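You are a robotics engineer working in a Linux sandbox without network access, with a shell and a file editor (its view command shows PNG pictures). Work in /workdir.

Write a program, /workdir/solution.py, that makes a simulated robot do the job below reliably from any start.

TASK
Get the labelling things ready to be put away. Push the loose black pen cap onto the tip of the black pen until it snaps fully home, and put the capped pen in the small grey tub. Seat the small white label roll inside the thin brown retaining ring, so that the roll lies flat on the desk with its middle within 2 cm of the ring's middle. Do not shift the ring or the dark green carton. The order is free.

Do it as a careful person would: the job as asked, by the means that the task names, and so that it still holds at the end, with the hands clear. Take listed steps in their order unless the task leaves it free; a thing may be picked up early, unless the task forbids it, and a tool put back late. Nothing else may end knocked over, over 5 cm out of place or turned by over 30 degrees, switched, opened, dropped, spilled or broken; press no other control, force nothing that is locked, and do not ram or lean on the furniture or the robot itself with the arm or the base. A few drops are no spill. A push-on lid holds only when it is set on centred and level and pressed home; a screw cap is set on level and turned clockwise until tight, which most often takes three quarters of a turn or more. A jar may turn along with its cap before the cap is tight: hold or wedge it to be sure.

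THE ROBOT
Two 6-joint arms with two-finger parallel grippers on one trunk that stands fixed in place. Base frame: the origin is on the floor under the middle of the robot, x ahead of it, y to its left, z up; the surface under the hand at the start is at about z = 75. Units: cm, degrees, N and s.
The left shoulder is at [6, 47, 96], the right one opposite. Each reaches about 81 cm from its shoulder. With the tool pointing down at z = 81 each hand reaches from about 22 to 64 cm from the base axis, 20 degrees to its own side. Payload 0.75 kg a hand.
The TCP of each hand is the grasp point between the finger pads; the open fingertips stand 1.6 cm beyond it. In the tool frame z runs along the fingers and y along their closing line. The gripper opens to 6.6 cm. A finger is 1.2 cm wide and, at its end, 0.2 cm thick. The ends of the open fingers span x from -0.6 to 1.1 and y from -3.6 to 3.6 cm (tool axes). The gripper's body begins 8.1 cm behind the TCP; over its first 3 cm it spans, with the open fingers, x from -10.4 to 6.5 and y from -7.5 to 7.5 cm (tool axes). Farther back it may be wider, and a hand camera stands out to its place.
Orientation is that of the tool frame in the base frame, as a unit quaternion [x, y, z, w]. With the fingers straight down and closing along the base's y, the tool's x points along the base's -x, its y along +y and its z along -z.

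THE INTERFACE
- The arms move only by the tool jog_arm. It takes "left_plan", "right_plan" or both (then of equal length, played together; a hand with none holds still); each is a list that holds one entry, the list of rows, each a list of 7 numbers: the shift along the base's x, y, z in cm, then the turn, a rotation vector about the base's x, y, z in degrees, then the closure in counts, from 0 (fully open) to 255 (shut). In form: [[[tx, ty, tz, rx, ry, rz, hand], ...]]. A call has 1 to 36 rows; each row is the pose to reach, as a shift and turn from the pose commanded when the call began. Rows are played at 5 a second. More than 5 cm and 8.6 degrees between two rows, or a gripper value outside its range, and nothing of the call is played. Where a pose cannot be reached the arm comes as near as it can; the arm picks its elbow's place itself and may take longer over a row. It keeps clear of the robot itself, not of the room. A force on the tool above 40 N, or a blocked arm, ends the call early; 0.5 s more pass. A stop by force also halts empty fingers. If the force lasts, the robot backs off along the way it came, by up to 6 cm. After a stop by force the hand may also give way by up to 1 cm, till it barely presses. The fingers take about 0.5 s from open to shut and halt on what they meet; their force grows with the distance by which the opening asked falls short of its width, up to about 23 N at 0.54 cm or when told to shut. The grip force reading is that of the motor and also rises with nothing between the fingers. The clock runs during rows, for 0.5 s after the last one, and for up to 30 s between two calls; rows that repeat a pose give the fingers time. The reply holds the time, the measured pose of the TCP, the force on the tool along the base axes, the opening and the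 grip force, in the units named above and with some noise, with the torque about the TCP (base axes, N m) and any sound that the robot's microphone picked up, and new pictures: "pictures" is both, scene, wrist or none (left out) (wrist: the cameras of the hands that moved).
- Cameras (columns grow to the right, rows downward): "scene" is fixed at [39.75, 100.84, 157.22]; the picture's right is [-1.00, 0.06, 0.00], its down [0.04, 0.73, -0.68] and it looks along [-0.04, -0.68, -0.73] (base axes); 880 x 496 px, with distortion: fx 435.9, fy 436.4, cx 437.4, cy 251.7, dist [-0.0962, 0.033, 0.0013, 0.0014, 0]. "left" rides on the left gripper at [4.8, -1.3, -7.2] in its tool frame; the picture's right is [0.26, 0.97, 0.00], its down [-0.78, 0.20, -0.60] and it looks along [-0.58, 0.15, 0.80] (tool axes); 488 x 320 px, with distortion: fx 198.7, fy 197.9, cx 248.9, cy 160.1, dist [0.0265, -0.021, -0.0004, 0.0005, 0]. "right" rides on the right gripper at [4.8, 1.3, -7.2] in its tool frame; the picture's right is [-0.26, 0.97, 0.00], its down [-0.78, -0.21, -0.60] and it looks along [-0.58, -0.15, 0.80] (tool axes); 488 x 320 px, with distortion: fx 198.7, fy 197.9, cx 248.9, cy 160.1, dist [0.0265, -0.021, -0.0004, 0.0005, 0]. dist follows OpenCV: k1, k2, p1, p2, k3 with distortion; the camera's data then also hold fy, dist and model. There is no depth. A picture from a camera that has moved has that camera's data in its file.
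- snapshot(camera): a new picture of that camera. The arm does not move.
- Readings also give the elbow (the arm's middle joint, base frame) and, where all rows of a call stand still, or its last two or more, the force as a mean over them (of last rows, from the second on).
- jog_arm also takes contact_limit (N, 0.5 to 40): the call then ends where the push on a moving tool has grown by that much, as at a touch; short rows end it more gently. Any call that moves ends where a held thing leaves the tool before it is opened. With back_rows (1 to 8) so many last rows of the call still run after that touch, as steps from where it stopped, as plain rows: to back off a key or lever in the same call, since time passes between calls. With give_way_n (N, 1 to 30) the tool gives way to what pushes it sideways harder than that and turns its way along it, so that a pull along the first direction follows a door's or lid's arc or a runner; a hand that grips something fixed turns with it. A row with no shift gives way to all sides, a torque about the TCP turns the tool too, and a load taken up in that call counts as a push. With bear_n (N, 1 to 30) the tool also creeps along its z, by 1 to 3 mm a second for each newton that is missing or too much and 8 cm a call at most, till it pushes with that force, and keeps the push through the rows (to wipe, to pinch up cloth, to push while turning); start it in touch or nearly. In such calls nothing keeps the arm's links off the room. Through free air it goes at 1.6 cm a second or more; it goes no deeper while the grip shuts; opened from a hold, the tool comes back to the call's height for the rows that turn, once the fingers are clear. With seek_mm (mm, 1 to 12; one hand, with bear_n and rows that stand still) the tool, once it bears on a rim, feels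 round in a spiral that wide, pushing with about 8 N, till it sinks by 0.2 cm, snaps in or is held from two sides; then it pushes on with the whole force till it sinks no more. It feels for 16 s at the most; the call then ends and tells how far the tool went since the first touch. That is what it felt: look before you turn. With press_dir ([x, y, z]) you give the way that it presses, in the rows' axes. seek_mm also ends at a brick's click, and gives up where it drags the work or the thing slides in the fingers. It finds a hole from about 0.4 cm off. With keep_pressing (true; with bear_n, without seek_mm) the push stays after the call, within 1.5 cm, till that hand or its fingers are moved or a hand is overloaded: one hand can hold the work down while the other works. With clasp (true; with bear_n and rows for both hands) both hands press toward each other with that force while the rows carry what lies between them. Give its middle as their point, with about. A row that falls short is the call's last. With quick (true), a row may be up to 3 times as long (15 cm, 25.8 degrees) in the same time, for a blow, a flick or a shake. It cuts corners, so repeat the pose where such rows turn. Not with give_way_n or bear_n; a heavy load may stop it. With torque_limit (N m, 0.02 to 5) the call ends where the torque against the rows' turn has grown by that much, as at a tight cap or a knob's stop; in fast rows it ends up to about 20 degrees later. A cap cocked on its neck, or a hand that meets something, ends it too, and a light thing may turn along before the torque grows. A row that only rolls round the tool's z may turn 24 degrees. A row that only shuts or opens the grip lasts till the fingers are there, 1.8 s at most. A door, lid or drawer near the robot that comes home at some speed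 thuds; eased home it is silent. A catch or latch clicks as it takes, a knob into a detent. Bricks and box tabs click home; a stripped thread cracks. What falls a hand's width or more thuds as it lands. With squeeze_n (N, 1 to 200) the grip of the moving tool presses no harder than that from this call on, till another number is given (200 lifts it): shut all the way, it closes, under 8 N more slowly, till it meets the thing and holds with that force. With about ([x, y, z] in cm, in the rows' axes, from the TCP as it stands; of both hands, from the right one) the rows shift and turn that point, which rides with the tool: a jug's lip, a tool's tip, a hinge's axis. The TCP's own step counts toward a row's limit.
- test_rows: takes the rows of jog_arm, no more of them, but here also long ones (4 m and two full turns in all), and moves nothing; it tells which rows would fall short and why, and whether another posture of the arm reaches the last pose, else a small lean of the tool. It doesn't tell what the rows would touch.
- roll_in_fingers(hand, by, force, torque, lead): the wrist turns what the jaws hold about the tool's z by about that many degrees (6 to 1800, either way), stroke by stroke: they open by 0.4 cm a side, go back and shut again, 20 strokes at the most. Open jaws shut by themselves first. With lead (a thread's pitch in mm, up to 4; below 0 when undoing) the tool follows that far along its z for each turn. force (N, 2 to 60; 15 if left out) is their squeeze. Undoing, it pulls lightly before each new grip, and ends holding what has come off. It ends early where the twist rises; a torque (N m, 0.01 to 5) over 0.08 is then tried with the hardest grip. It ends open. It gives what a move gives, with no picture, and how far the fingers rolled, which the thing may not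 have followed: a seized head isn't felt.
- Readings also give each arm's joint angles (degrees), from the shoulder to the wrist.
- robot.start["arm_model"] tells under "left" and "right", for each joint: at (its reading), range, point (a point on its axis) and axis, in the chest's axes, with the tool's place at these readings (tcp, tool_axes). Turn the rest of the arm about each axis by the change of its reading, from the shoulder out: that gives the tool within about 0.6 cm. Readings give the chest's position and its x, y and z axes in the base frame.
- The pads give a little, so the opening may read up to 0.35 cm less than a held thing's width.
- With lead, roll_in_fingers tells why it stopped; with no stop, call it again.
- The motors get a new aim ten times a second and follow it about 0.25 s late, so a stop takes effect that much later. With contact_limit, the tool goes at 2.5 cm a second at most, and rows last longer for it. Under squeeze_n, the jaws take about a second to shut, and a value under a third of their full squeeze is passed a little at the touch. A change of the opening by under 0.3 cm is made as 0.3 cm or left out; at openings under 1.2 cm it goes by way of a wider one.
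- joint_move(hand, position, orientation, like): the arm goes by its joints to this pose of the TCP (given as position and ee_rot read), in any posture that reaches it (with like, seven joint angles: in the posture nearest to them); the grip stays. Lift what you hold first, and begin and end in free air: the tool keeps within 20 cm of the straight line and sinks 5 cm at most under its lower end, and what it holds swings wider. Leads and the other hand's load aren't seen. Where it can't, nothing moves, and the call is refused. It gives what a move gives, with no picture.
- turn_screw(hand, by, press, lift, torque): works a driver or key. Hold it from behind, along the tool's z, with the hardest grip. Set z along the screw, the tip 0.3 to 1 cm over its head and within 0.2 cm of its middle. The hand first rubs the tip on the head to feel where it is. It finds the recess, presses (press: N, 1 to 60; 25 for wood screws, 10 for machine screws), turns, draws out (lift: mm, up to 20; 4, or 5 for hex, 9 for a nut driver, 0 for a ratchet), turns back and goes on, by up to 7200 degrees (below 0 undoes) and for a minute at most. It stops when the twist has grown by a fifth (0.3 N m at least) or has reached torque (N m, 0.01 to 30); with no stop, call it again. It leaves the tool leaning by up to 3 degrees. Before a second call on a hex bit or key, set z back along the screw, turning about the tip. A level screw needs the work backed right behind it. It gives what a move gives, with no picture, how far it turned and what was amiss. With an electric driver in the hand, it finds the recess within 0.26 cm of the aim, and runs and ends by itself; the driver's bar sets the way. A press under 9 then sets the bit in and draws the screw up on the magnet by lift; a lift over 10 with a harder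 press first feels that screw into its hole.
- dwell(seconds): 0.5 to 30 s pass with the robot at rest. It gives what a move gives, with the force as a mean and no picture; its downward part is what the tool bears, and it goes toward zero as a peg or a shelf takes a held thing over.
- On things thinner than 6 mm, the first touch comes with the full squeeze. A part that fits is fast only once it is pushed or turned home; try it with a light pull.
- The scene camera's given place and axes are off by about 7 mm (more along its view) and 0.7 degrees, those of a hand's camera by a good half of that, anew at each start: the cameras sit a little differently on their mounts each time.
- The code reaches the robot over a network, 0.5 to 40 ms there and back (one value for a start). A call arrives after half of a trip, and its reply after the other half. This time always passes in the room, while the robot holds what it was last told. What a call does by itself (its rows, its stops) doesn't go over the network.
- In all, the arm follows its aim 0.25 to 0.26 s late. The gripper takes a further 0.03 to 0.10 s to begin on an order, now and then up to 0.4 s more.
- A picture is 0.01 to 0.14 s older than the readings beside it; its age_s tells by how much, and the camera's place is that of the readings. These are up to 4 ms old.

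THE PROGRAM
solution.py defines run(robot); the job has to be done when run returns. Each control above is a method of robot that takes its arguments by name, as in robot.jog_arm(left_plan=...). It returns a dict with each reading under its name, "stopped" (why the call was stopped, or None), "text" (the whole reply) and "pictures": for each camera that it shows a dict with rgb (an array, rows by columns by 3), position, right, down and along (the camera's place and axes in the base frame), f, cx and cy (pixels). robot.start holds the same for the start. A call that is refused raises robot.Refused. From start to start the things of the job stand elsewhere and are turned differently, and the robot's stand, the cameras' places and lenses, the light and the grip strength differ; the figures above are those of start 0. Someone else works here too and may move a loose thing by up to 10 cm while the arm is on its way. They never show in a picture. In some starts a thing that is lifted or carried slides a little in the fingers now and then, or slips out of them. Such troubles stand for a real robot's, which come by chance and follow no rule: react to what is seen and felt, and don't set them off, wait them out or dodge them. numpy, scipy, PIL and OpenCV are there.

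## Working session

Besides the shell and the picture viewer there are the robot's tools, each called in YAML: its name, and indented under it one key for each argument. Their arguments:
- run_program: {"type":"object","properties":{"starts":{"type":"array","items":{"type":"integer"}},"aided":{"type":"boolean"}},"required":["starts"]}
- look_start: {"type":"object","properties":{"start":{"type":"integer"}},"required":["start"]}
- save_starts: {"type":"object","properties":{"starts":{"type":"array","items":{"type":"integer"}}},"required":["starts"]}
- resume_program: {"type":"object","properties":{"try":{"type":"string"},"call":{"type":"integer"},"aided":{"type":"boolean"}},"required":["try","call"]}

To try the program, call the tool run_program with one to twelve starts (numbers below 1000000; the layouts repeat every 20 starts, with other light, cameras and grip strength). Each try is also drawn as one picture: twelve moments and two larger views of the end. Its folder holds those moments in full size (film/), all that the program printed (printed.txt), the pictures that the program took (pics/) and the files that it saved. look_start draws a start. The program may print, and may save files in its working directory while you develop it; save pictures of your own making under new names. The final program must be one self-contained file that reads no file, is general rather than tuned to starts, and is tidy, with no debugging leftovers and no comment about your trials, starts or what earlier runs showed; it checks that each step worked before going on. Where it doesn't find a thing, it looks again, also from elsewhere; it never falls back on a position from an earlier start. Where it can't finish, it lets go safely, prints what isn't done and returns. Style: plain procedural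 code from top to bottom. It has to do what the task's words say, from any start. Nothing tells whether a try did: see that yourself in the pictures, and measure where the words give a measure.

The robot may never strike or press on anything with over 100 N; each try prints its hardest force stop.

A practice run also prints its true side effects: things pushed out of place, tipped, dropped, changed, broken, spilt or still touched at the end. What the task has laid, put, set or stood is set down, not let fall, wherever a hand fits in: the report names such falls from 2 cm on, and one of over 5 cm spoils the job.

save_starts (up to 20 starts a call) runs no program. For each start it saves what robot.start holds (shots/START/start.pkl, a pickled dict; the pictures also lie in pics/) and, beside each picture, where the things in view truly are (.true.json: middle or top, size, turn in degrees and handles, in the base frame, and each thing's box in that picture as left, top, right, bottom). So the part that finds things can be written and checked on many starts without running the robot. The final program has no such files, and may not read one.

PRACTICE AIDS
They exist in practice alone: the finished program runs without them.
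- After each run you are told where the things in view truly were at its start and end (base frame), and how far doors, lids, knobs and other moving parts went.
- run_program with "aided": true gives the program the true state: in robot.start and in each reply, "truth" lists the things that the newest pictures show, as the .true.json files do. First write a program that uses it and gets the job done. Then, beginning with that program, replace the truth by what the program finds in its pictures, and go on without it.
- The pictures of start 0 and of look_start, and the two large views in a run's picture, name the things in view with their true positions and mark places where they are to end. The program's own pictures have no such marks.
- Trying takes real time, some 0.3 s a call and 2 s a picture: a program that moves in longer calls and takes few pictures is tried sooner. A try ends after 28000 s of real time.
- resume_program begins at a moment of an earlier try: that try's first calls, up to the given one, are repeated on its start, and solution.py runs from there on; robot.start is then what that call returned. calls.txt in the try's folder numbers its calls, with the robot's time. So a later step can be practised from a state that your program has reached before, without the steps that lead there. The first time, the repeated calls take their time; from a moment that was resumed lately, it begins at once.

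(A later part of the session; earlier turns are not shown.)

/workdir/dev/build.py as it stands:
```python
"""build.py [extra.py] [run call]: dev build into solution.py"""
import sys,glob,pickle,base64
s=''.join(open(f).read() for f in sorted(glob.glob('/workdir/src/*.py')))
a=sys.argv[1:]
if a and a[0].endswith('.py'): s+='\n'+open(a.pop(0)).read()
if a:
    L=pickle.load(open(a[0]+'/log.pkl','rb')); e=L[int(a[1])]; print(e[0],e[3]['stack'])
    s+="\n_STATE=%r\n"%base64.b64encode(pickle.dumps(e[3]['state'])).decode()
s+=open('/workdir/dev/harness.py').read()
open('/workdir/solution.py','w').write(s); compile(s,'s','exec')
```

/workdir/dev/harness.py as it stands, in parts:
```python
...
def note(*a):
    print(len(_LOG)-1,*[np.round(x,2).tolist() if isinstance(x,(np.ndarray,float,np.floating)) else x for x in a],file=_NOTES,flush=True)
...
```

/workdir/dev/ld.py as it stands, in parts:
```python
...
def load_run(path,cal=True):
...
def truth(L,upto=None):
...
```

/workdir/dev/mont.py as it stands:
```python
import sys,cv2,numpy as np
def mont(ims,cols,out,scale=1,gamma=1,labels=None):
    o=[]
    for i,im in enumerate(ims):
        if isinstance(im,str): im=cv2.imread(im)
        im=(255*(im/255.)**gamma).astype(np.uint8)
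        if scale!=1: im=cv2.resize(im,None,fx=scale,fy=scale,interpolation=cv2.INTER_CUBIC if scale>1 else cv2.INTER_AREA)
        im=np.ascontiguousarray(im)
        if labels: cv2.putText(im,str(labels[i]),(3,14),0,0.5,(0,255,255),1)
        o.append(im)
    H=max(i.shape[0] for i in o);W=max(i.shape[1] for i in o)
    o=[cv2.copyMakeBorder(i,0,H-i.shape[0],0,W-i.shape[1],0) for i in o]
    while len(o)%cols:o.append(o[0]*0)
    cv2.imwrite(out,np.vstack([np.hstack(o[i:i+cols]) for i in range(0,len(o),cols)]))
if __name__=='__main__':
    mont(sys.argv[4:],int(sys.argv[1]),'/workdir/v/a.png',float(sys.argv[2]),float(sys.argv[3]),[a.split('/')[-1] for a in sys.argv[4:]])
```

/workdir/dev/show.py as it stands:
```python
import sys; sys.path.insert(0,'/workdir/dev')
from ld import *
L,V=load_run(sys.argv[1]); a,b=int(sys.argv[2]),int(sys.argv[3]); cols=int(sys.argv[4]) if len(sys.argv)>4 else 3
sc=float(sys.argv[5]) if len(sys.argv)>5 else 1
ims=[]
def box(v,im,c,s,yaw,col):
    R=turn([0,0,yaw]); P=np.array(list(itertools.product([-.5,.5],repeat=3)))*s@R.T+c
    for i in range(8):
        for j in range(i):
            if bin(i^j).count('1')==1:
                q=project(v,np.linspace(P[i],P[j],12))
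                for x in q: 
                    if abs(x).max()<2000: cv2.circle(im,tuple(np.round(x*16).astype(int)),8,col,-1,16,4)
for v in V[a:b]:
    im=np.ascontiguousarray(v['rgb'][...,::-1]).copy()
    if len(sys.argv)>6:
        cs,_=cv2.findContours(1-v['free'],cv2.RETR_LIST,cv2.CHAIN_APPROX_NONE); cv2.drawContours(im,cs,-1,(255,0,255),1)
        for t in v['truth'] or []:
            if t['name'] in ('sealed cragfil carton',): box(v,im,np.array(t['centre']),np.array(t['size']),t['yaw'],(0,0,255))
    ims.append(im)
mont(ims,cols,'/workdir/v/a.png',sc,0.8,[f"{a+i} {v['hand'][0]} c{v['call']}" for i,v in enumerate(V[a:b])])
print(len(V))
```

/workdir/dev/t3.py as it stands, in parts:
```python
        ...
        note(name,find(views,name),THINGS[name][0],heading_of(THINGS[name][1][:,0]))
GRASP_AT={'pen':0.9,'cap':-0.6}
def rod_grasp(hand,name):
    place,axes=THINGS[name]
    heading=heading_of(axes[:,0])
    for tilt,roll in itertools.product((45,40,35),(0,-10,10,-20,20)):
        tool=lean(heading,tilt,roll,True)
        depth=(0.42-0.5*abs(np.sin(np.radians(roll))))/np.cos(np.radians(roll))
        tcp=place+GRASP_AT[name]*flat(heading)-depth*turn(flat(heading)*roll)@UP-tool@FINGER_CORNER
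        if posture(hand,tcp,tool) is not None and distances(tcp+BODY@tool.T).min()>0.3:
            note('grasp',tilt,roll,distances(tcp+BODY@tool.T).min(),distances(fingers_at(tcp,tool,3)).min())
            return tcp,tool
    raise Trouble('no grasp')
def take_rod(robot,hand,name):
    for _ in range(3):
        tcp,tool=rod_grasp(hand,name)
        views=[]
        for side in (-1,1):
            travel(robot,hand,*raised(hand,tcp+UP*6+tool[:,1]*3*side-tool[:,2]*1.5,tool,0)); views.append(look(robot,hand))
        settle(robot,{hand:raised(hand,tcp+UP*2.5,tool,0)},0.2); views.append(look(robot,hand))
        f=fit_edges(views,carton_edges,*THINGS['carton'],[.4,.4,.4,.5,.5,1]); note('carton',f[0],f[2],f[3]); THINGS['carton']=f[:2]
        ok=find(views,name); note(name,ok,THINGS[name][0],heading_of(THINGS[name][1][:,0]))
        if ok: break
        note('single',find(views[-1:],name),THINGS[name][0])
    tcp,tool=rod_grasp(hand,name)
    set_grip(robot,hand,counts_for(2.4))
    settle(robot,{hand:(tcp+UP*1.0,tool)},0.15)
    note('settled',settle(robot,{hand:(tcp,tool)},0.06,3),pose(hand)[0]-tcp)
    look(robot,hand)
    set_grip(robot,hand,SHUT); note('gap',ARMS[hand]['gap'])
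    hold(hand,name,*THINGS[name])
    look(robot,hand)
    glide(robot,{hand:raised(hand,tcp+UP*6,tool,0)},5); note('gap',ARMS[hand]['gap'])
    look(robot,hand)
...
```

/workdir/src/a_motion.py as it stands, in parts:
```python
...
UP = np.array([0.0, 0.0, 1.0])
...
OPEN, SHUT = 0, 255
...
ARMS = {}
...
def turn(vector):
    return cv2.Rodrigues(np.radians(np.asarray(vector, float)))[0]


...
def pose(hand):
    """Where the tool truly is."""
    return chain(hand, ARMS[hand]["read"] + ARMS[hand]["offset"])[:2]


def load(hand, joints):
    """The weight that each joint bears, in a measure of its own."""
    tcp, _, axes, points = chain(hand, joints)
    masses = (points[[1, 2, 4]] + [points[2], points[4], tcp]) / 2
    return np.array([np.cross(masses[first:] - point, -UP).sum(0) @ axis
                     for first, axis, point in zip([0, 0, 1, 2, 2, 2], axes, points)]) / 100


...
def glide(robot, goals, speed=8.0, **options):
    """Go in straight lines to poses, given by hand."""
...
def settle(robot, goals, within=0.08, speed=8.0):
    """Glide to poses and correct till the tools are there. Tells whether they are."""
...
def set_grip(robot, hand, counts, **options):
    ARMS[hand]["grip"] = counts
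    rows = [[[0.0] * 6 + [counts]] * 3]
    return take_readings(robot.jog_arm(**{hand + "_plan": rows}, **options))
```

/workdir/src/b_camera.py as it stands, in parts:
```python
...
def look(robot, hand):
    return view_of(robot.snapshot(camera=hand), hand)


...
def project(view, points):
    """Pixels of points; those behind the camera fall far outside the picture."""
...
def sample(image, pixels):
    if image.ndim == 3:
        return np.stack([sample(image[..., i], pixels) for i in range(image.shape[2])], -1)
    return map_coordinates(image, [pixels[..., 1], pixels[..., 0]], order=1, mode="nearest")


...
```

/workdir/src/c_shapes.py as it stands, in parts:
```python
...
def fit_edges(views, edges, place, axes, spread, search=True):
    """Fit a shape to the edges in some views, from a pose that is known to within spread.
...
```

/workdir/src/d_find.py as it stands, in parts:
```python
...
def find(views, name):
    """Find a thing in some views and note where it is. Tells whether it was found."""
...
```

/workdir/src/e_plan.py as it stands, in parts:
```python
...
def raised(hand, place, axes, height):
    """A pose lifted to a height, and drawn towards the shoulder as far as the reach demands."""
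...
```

View /workdir/v/a.png

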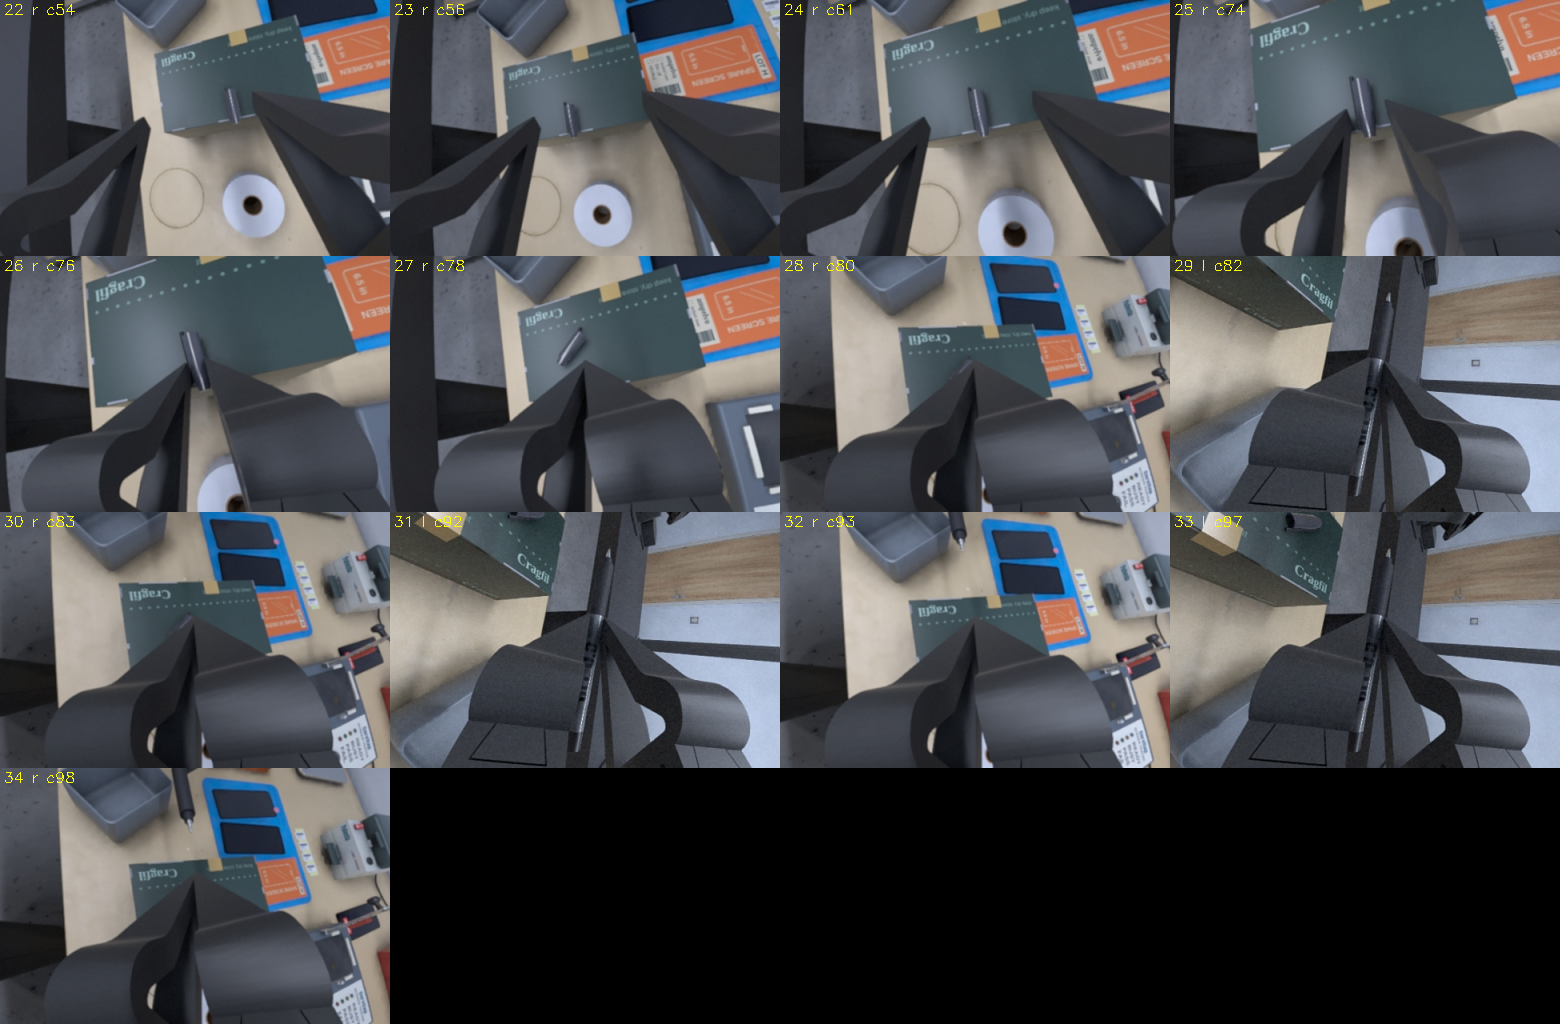

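```bash
cd /workdir && cat > dev/an14.py <<'EOF'
import sys
from ld import *
L=pickle.load(open(sys.argv[1]+'/log.pkl','rb'))
h=sys.argv[4]
for i in range(int(sys.argv[2]),int(sys.argv[3])):
    n,kw,o,ex=L[i]
    if n=='snapshot':
        print(i,'snap',[(x['name'][:7],x['centre'],x.get('yaw'),x.get('tilt')) for x in o.get('truth') or [] if x['name'] in ('gel pen','pen cap','sealed cragfil carton')])
    else: print(i,n,o['time'],np.array(o[h+'_position']),np.array(o[h+'_wrist_force']),o[h+'_finger_gap'],o[h+'_grip_force'],len(kw.get(h+'_plan',[[]])[0]))
EOF
cd dev; python3 an14.py ../runs/010_start5 61 79 right; python3 an14.py ../runs/009_start5 57 73 right; python3 an14.py ../runs/010_start5 34 51 left; python3 - <<'EOF'
import pickle
L=pickle.load(open('/workdir/runs/010_start5/log.pkl','rb'))
print([x for x in L[76][2]['truth'] if x['name']=='pen cap']); print(L[77][2]['text'])
EOF
```

```text
61 snap [('gel pen', [42.5, 29.2, 99.2], 177.0, 88), ('pen cap', [47.7, -3.4, 85.7], 0.0, 90), ('sealed ', [48.0, 0.0, 80.1], -90.0, 0)]
62 jog_arm 108.7 [47.92 -5.64 88.85] [11.3  8.1 -5.2] 2.36 0.1 3
63 jog_arm 109.5 [48.08 -5.25 87.29] [ 0.6 -0.5  5.5] 2.36 0.1 1
64 jog_arm 110.2 [47.96 -5.24 87.15] [19.1 12.5 -6. ] 2.36 0.0 1
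65 jog_arm 110.9 [47.88 -5.33 87.39] [17.4 11.2 -7. ] 2.36 0.1 1
66 jog_arm 111.8 [47.94 -5.33 86.52] [0.5 0.5 3.6] 2.36 0.0 2
67 jog_arm 112.5 [47.98 -5.31 86.48] [ 0.1 -1.3  7. ] 2.36 0.1 1
68 jog_arm 113.3 [47.92 -5.31 86.46] [ 0.5 -0.6  6.4] 2.35 0.0 1
69 jog_arm 114.0 [47.88 -5.31 86.48] [-11.   -7.1   4.6] 2.33 0.3 1
70 jog_arm 114.9 [47.93 -5.27 86.47] [ -8.9 -11.    8.8] 2.4 0.6 1
71 jog_arm 115.7 [47.98 -5.22 86.4 ] [9.6 1.5 9. ] 2.4 0.9 1
72 jog_arm 116.5 [47.96 -5.23 86.41] [-8.3 -7.7  7.1] 2.36 0.0 1
73 jog_arm 117.2 [47.91 -5.21 86.47] [-4.9 -6.6  6.6] 2.31 0.0 1
74 snap [('gel pen', [42.4, 29.2, 99.3], 177.0, 88), ('pen cap', [47.8, -3.4, 85.7], 0.0, 90), ('sealed ', [48.0, 0.1, 80.1], -90.0, 0)]
75 jog_arm 118.5 [47.68 -5.13 86.44] [-7.4 -5.8  6.1] 1.05 22.5 3
76 snap [('gel pen', [42.4, 29.2, 99.3], 177.0, 88), ('pen cap', [47.7, -3.2, 85.7], 5.0, 90), ('sealed ', [48.3, 0.2, 80.1], -89.0, 0)]
77 jog_arm 120.9 [47.37 -5.38 91.5 ] [-3.6 -2.  -0.1] 0.0 17.4 6
78 snap [('gel pen', [42.4, 29.2, 99.4], 177.0, 88), ('pen cap', [45.5, -0.4, 85.7], -48.0, 90), ('sealed ', [48.3, 0.2, 80.1], -89.0, 0)]
57 snap [('gel pen', [46.6, 0.7, 85.8], -84.0, 90), ('pen cap', [47.8, -3.3, 85.7], 0.0, 90), ('sealed ', [48.1, 0.0, 80.1], -90.0, 0)]
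58 jog_arm 107.5 [47.83 -5.45 88.9 ] [15.2  8.7 -4.2] 2.99 0.1 3
59 jog_arm 108.4 [47.87 -5.05 87.4 ] [3.8 0.8 6. ] 2.99 0.1 2
60 jog_arm 109.3 [47.89 -5.02 86.54] [3.2 1.9 6. ] 2.99 0.0 2
61 jog_arm 110.0 [47.98 -5.07 86.51] [-16.6  -9.    5.5] 2.99 0.0 1
62 jog_arm 110.8 [48.03 -5.07 86.5 ] [15.5  9.2 -1.8] 2.98 0.1 1
63 jog_arm 111.5 [48.01 -5.07 86.49] [17.   8.9 -1.2] 2.99 0.1 1
64 jog_arm 112.2 [48.   -5.09 86.49] [0.7 2.5 8.9] 3.03 0.3 1
65 jog_arm 112.9 [47.98 -5.12 86.47] [-9.2 -5.8  7.1] 3.03 0.7 1
66 jog_arm 113.7 [47.98 -5.12 86.48] [-13.   -8.8   6.5] 3.03 0.9 1
67 jog_arm 114.6 [47.98 -5.15 86.4 ] [ 7.3  2.8 11.9] 2.98 0.2 1
68 snap [('gel pen', [46.6, 0.7, 85.7], -84.0, 90), ('pen cap', [47.8, -3.3, 85.6], 0.0, 90), ('sealed ', [48.1, 0.0, 80.1], -90.0, 0)]
69 jog_arm 115.9 [48.12 -5.2  86.43] [-0.8 -2.5 13.3] 1.05 22.3 3
70 snap [('gel pen', [46.6, 0.7, 85.7], -84.0, 90), ('pen cap', [48.1, -3.2, 85.6], 3.0, 90), ('sealed ', [48.0, 0.0, 80.1], -90.0, 0)]
71 jog_arm 117.7 [47.61 -5.34 91.06] [ 0.1  0.  -9.3] 1.05 21.5 6
72 snap [('gel pen', [46.6, 0.7, 85.8], -84.0, 90), ('pen cap', [47.6, -3.4, 90.2], 2.0, 89), ('sealed ', [48.0, 0.0, 80.1], -90.0, 0)]
34 snap [('gel pen', [52.0, 4.2, 85.8], -90.0, 90), ('pen cap', [47.7, -3.5, 85.7], 0.0, 90), ('sealed ', [48.0, 0.0, 80.1], -90.0, 0)]
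35 jog_arm 74.5 [51.56  3.7  89.05] [-13.3  19.6   0.9] 2.4 0.0 3
36 jog_arm 75.4 [51.58  3.72 87.31] [ 4.2 -3.9  5.6] 2.4 0.1 2
37 jog_arm 76.3 [51.54  3.75 87.3 ] [  9.3 -11.4  -5.3] 2.4 0.1 1
38 jog_arm 77.3 [51.46  3.61 86.55] [ 3.1 -5.7  5.4] 2.36 0.1 2
39 jog_arm 78.0 [51.44  3.57 86.51] [ 4.4 -6.5  7.5] 2.36 0.0 1
40 jog_arm 78.7 [51.45  3.59 86.48] [-0.5 -0.6  8.8] 2.41 0.7 1
41 jog_arm 79.4 [51.43  3.63 86.44] [-4.3  6.5  5.2] 2.45 1.3 1
42 jog_arm 80.1 [51.44  3.6  86.43] [  5.8 -12.2   9.4] 2.36 0.1 1
43 jog_arm 80.9 [51.44  3.61 86.4 ] [  7.7 -15.6  10.3] 2.35 0.0 1
44 jog_arm 81.6 [51.45  3.63 86.41] [-3.6 -0.9  8.7] 2.4 0.1 1
45 jog_arm 82.3 [51.41  3.69 86.49] [-8.  11.3  5.8] 2.47 1.3 1
46 snap [('gel pen', [52.0, 4.2, 85.7], -90.0, 90), ('sealed ', [48.0, 0.0, 80.1], -90.0, 0), ('pen cap', [47.7, -3.5, 85.7], 0.0, 90)]
47 jog_arm 83.7 [51.4   3.74 86.47] [-10.   10.8   8.2] 0.87 22.2 3
48 snap [('gel pen', [52.0, 4.1, 85.8], -90.0, 90), ('sealed ', [48.0, 0.0, 80.1], -90.0, 0), ('pen cap', [47.7, -3.4, 85.7], 0.0, 90)]
49 jog_arm 85.4 [51.33  4.03 91.03] [-0.6  1.9 -9.1] 0.87 22.0 6
50 snap [('gel pen', [51.9, 4.5, 90.2], -89.0, 92), ('pen cap', [47.7, -3.4, 85.7], 0.0, 90), ('sealed ', [48.0, 0.0, 80.1], -90.0, 0)]
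[{'name': 'pen cap', 'centre': [47.7, -3.2, 85.7], 'size': [1.0, 1.3, 4.2], 'yaw': 5.0, 'tilt': 90, 'foot_top_z': [84.9, 86.4]}]
time: 120.9
left_position: [42.4, 29.51, 100.11]
left_ee_rot: [0.65, -0.649, 0.283, 0.277]
left_wrist_force: [-2.9, -1.1, -0.7]
left_wrist_torque: [0.23, -0.28, 0.26]
left_finger_gap: 0.87
left_grip_force: 21.8
left_joint angles: [4.7, 5.2, 0.0, 107.3, 49.9, 71.0, 76.0]
left_elbow: [14.61, 46.3, 125.29]
right_position: [47.37, -5.38, 91.5]
right_ee_rot: [0.632, 0.68, 0.264, -0.263]
right_wrist_force: [-3.6, -2.0, -0.1]
right_wrist_torque: [-0.06, -0.14, -0.07]
right_finger_gap: 0.0
right_grip_force: 17.4
right_joint angles: [33.6, 35.6, 0.0, 75.9, 47.6, 52.9, 94.8]
right_elbow: [24.61, -34.59, 116.9]
right joints allow a turn about the tool's z of: [80.0, -270.0]
chest position: [0.01, -0.02, 96.01]
chest axes: [[1.0, 0.0, 0.0], [0.0, 1.0, 0.0], [0.0, 0.0, 1.0]]
stopped in row 6 (right hand): the held thing left the tool; the commanded pose is now the measured one
```

```bash
cd /workdir && sed -i 's/^FINGER_CORNER = .*/FINGER_CORNER = np.array([-0.4, 0.0, 1.6])/' src/e_plan.py && python3 - <<'EOF'
s=open('dev/t3.py').read()
s=s.replace("GRASP_AT={'pen':0.9,'cap':-0.6}","GRASP_AT={'pen':0.7,'cap':0.0}").replace("depth=(0.42-","depth=(0.40-")
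s=s.replace('''    settle(robot,{hand:(tcp+UP*1.0,tool)},0.15)
    note('settled',settle(robot,{hand:(tcp,tool)},0.06,3),pose(hand)[0]-tcp)
''','''    glide(robot,{hand:(tcp+UP*1.2,tool)})
    settle(robot,{hand:(tcp+UP*0.5,tool)},0.12,4)
    for _ in range(3):
        glide(robot,{hand:(tcp,tool)},2); note('down',pose(hand)[0]-tcp)
        if abs(pose(hand)[0][2]-tcp[2])<0.08: break
''')
s=s.replace('''    look(robot,hand)
def run''','''    look(robot,hand)
    if ARMS[hand]['gap']<0.5:
        ARMS[hand]['held']=None; set_grip(robot,hand,OPEN)
        glide(robot,{hand:raised(hand,tcp+UP*10,tool,0)})
        note('again',find([look(robot,hand)],name))
        take_rod(robot,hand,name)
def run''')
open('dev/t3.py','w').write(s)
EOF
python3 dev/build.py dev/t3.py
```

```text
(no output)
```

run_program:
  starts: [5]
  aided: true

```text
start 5: the program crashed; ended at 94 s after 53 calls; force stops 0; side effects: none; picture: runs/011_start5/film.png
truly, at the start (base frame, cm): gel pen middle [52.0, 4.2, 85.8], turned -90.0 degrees; desk waste tub middle [40.2, 20.3, 78.0], turned 127.0 degrees; small label roll middle [48.3, -15.9, 76.8], turned -111.0 degrees; bare desk strip top [42.7, 13.0, 75.0], turned -90.0 degrees; pen cap middle [47.7, -3.5, 85.7], turned 0.0 degrees; brown rubber band middle [36.4, -14.5, 75.1], turned -89.0 degrees; sealed cragfil carton middle [48.0, 0.0, 80.1], turned -90.0 degrees; tester switch middle [64.4, -24.6, 78.9], turned to -12.0 degrees (shut -12.0, open 12.0); bare phone screen middle [66.2, 13.5, 75.4], turned -93.0 degrees; silicone work mat middle [67.5, 13.0, 75.1], turned -89.0 degrees; protective film middle [66.9, 22.4, 75.6], its own corners [[58.4, 25.4, 75.6], [58.9, 18.5, 75.6], [74.6, 19.6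, 75.6], [74.1, 26.5, 75.6]], 100% lying open; filmed phone screen middle [66.5, 22.5, 75.4], turned -86.0 degrees; test key middle [69.8, -24.6, 78.8], slid to -0.0 (shut 0.0, open 0.2); contact bar middle [74.2, -6.9, 85.2], turned to 110.0 degrees (shut 0.0, open 110.0); lot h pouch middle [67.1, 3.2, 75.6]; screen tester middle [71.0, -19.0, 77.4], turned -90.0 degrees
truly, at the end (base frame, cm): gel pen middle [50.1, -0.2, 85.8], turned -90.0 degrees; desk waste tub middle [40.2, 20.3, 78.0], turned 127.0 degrees; small label roll middle [48.3, -15.9, 76.8], turned -111.0 degrees; protective film middle [67.0, 21.7, 76.2], its own corners [[58.6, 24.3, 77.8], [59.3, 17.4, 77.1], [74.7, 19.1, 75.6], [74.1, 26.0, 75.6]], 100% lying open; filmed phone screen middle [66.5, 21.9, 75.4], turned -86.0 degrees; bare phone screen middle [66.2, 13.4, 75.4], turned -92.0 degrees; silicone work mat middle [67.5, 13.0, 75.1], turned -89.0 degrees; lot h pouch middle [67.1, 3.2, 75.6]; barcode label middle [81.3, 14.5, 75.1], turned -88.0 degrees; barcode label middle [81.4, 11.5, 75.1], turned -88.0 degrees; lot k pouch middle [67.1, 37.3, 77.2]; label backing card middle [81.8, 10.0, 75.0], turned -88.0 degrees; lot k pouch middle [67.0, 37.4, 76.3]; barcode label middle [81.5, 8.5, 75.1], turned -88.0 degrees; lot k pouch middle [66.7, 37.3, 75.4]; barcode label middle [81.6, 5.5, 75.1], turned -88.0 degrees
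truly, parts that move: tester switch turns from -12 (shut) to 12 (open) degrees: -12 at the start, -12 to -12 on the way, -12 at the end; test key slides from 0 (shut) to 2 (open) mm: -0 at the start, -0 to -0 on the way, -0 at the end; contact bar turns from 0 (shut) to 110 (open) degrees: 110 at the start, 110 to 110 on the way, 110 at the end; near dust flap of the y-series carton turns from 0 (shut) to 150 (open) degrees: 142 at the start, 142 to 142 on the way, 142 at the end; y-series carton tuck flap turns from 4 (shut) to 90 (open) degrees: 18 at the start, 18 to 18 on the way, 18 at the end; y-series carton lid turns from 0 (shut) to 175 (open) degrees: 100 at the start, 100 to 100 on the way, 100 at the end
Traceback (most recent call last):
  File "solution.py", line 1033, in run
    try: _run(_Rec(robot))
         ~~~~^^^^^^^^^^^^^
  File "solution.py", line 996, in run
    take_rod(robot,'left','pen')
    ~~~~~~~~^^^^^^^^^^^^^^^^^^^^
  File "solution.py", line 991, in take_rod
    take_rod(robot,hand,name)
    ~~~~~~~~^^^^^^^^^^^^^^^^^
  File "solution.py", line 965, in take_rod
    tcp,tool=rod_grasp(hand,name)
             ~~~~~~~~~^^^^^^^^^^^
  File "solution.py", line 953, in rod_grasp
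    place,axes=THINGS[name]
               ~~~~~~^^^^^^
KeyError: 'pen'
```

```bash
cd /workdir && cat runs/011_start5/notes.txt | cut -c1-250; python3 dev/show.py runs/011_start5 -9 100 3 1
```

```text
25 [50, 57, 75, 89, 37, 18, 62, 58, 14, 11, 105, 93, 64, 62, 93, 92]
25 carton True [47.93, 0.17, 85.27] 0.48
25 tub True [40.0, 20.46, 80.82] 37.57
25 roll True [48.32, -15.74, 78.71] 0.0
25 ring True [36.47, -14.41, 75.13] 0.0
25 pen True [51.8, 4.36, 85.88] -0.35
25 cap True [47.58, -3.69, 85.9] 91.66
27 grasp 45 0 0.87 0.42
34 carton [47.79, 0.1, 85.25] 0.68 237
34 pen True [64.73, 18.07, 75.56] -2.39
34 grasp 40 0 1.05 0.39
43 down [0.1, -0.05, 0.57]
44 down [0.22, -0.08, 0.56]
45 down [0.27, -0.14, 0.53]
47 gap 0.0
49 gap 0.0
53 again False
53 Traceback (most recent call last):
  File "solution.py", line 1033, in run
    try: _run(_Rec(robot))
         ~~~~^^^^^^^^^^^^^
  File "solution.py", line 996, in run
    take_rod(robot,'left','pen')
    ~~~~~~~~^^^^^^^^^^^^^^^^^^^^
  File "solution.py", line 991, in take_rod
    take_rod(robot,hand,name)
    ~~~~~~~~^^^^^^^^^^^^^^^^^
  File "solution.py", line 965, in take_rod
    tcp,tool=rod_grasp(hand,name)
             ~~~~~~~~~^^^^^^^^^^^
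  File "solution.py", line 953, in rod_grasp
    place,axes=THINGS[name]
               ~~~~~~^^^^^^
KeyError: 'pen'

53 cpu 27.05
23
```

View /workdir/v/a.png

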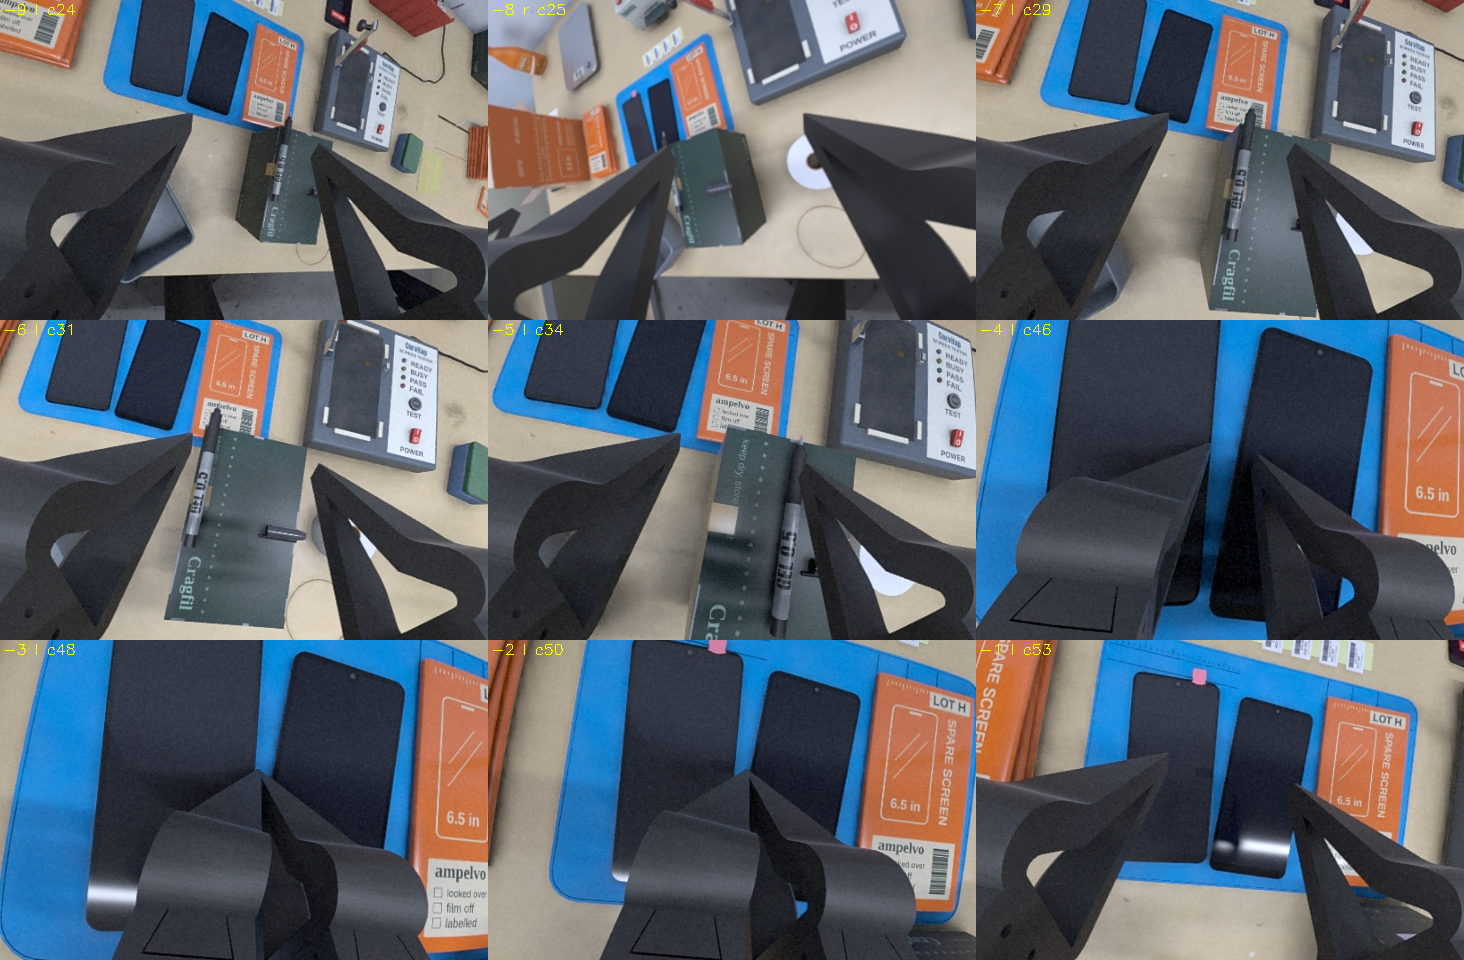

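```bash
cd /workdir && cat > dev/an15.py <<'EOF'
from ld import *
ims=[]
for run,idx in (('011_start5',[12,17,18]),('008_start0',[12,16,18]),('008_start14',[12,16,18]),('008_start10',[12,16,18]),('008_start18',[12,16,18])):
    L,V=load_run('../runs/'+run)
    for i in idx:
        view=V[i]
        tone = np.log(cv2.GaussianBlur(view["soft"], (0, 0), 0.6) + 12)
        light = cv2.morphologyEx(view["soft"].mean(2), cv2.MORPH_OPEN, np.ones((5, 5), np.uint8))
        fingers = (view["free"] == 0) & (light <= np.median(light[view["free"] == 0]))
        tone -= np.median(tone[fingers], axis=0)
        T=truth(L,view['call']+1); p=T['pen'][0]
        pl,ax,s,n=fit_edges([view],pen_edges,p,turn(UP*(T['pen'][1]+90)),[.5,.5,.1,.5,.5,3])
        xs=np.array([-6,-4.5,-3,-1.5,0.8,2.5,4.2])
        px=project(view,pl+np.outer(xs,ax[:,0])); t=sample(tone,px)
        print(run,i,round(s,2),'g',t@[-.5,1,-.5],'rb',t@[1,0,-1],'l',t.mean(1))
    if run=='011_start5':
        px=project(view,np.array([64.73, 18.07, 75.56])+np.outer(xs,[1,-0.04,0])); t=sample(tone,px);print('false',t@[-.5,1,-.5],'rb',t@[1,0,-1],'l',t.mean(1))
EOF
cd dev; python3 an15.py
```

```text
011_start5 12 0.69 g [-0.    0.01 -0.01 -0.    0.   -0.01 -0.01] rb [-0.05 -0.07 -0.07 -0.09 -0.09 -0.07 -0.07] l [0.64 1.45 0.92 0.98 1.35 0.45 0.48]
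011_start5 17 0.67 g [-0.   -0.   -0.01 -0.01 -0.01 -0.03 -0.02] rb [-0.09 -0.13 -0.07 -0.06 -0.12 -0.12 -0.09] l [0.14 0.99 0.45 0.81 1.25 0.37 0.42]
011_start5 18 0.7 g [-0.02  0.   -0.02  0.    0.01 -0.02 -0.02] rb [-0.06 -0.1  -0.11 -0.1  -0.11 -0.08 -0.08] l [0.49 0.89 0.35 0.69 0.91 0.22 0.34]
false [0.36 0.39 0.59 0.77 0.7  0.46 0.46] rb [-1.6  -1.71 -2.15 -2.48 -2.33 -1.83 -1.81] l [0.68 0.7  0.72 0.65 0.74 0.93 0.96]
008_start0 12 0.68 g [-0.    0.01  0.   -0.    0.   -0.02 -0.02] rb [-0.05 -0.06 -0.07 -0.07 -0.08 -0.07 -0.05] l [0.63 1.44 1.01 0.98 1.37 0.46 0.48]
008_start0 16 0.63 g [-0.01  0.   -0.   -0.    0.   -0.01 -0.01] rb [-0.07 -0.12 -0.11 -0.1  -0.14 -0.1  -0.1 ] l [0.47 1.3  0.87 0.81 1.35 0.46 0.5 ]
008_start0 18 0.65 g [ 0.    0.    0.01  0.01  0.01 -0.02 -0.01] rb [-0.02 -0.07 -0.03 -0.05 -0.08 -0.06 -0.05] l [0.23 0.71 0.23 0.62 1.36 0.52 0.59]
008_start14 12 0.71 g [-0.01  0.01 -0.01 -0.01  0.   -0.01 -0.01] rb [-0.01 -0.05 -0.04 -0.06 -0.05 -0.05 -0.03] l [0.6  1.47 1.02 0.97 1.43 0.53 0.55]
008_start14 16 0.7 g [-0.    0.   -0.01 -0.01 -0.01 -0.01 -0.01] rb [-0.1  -0.15 -0.13 -0.13 -0.16 -0.14 -0.12] l [0.44 1.26 0.74 0.85 1.41 0.53 0.56]
008_start14 18 0.71 g [ 0.01  0.02  0.    0.01  0.01 -0.01  0.  ] rb [-0.05 -0.11 -0.08 -0.1  -0.12 -0.11 -0.09] l [0.4  0.69 0.31 0.64 1.45 0.59 0.64]
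008_start10 12 0.59 g [ 0.08  0.05  0.01 -0.   -0.01 -0.01 -0.02] rb [-0.14 -0.12 -0.09 -0.08 -0.1  -0.1  -0.06] l [1.08 0.44 1.33 1.03 1.   1.38 0.44]
008_start10 16 0.57 g [ 0.02 -0.01  0.01  0.   -0.01  0.   -0.04] rb [-0.13 -0.09 -0.14 -0.13 -0.13 -0.14 -0.1 ] l [1.19 0.56 1.25 0.83 1.27 1.26 0.43]
008_start10 18 0.54 g [ 0.04  0.01  0.01  0.    0.   -0.02 -0.01] rb [-0.13 -0.11 -0.11 -0.12 -0.12 -0.1  -0.07] l [0.57 0.73 0.49 1.27 1.46 0.51 0.57]
008_start18 12 0.81 g [-0.01  0.01 -0.01 -0.01 -0.01 -0.02 -0.03] rb [-0.05 -0.08 -0.09 -0.13 -0.09 -0.09 -0.08] l [0.67 0.93 0.98 0.99 1.39 0.42 0.49]
008_start18 16 0.69 g [-0.    0.    0.   -0.01  0.01 -0.   -0.01] rb [-0.08 -0.13 -0.12 -0.12 -0.13 -0.11 -0.08] l [0.29 1.13 0.69 0.6  1.33 0.42 0.48]
008_start18 18 0.71 g [ 0.01  0.02  0.   -0.    0.01 -0.02  0.  ] rb [-0.06 -0.12 -0.09 -0.12 -0.13 -0.09 -0.12] l [0.37 0.57 0.24 0.53 1.34 0.47 0.52]
```

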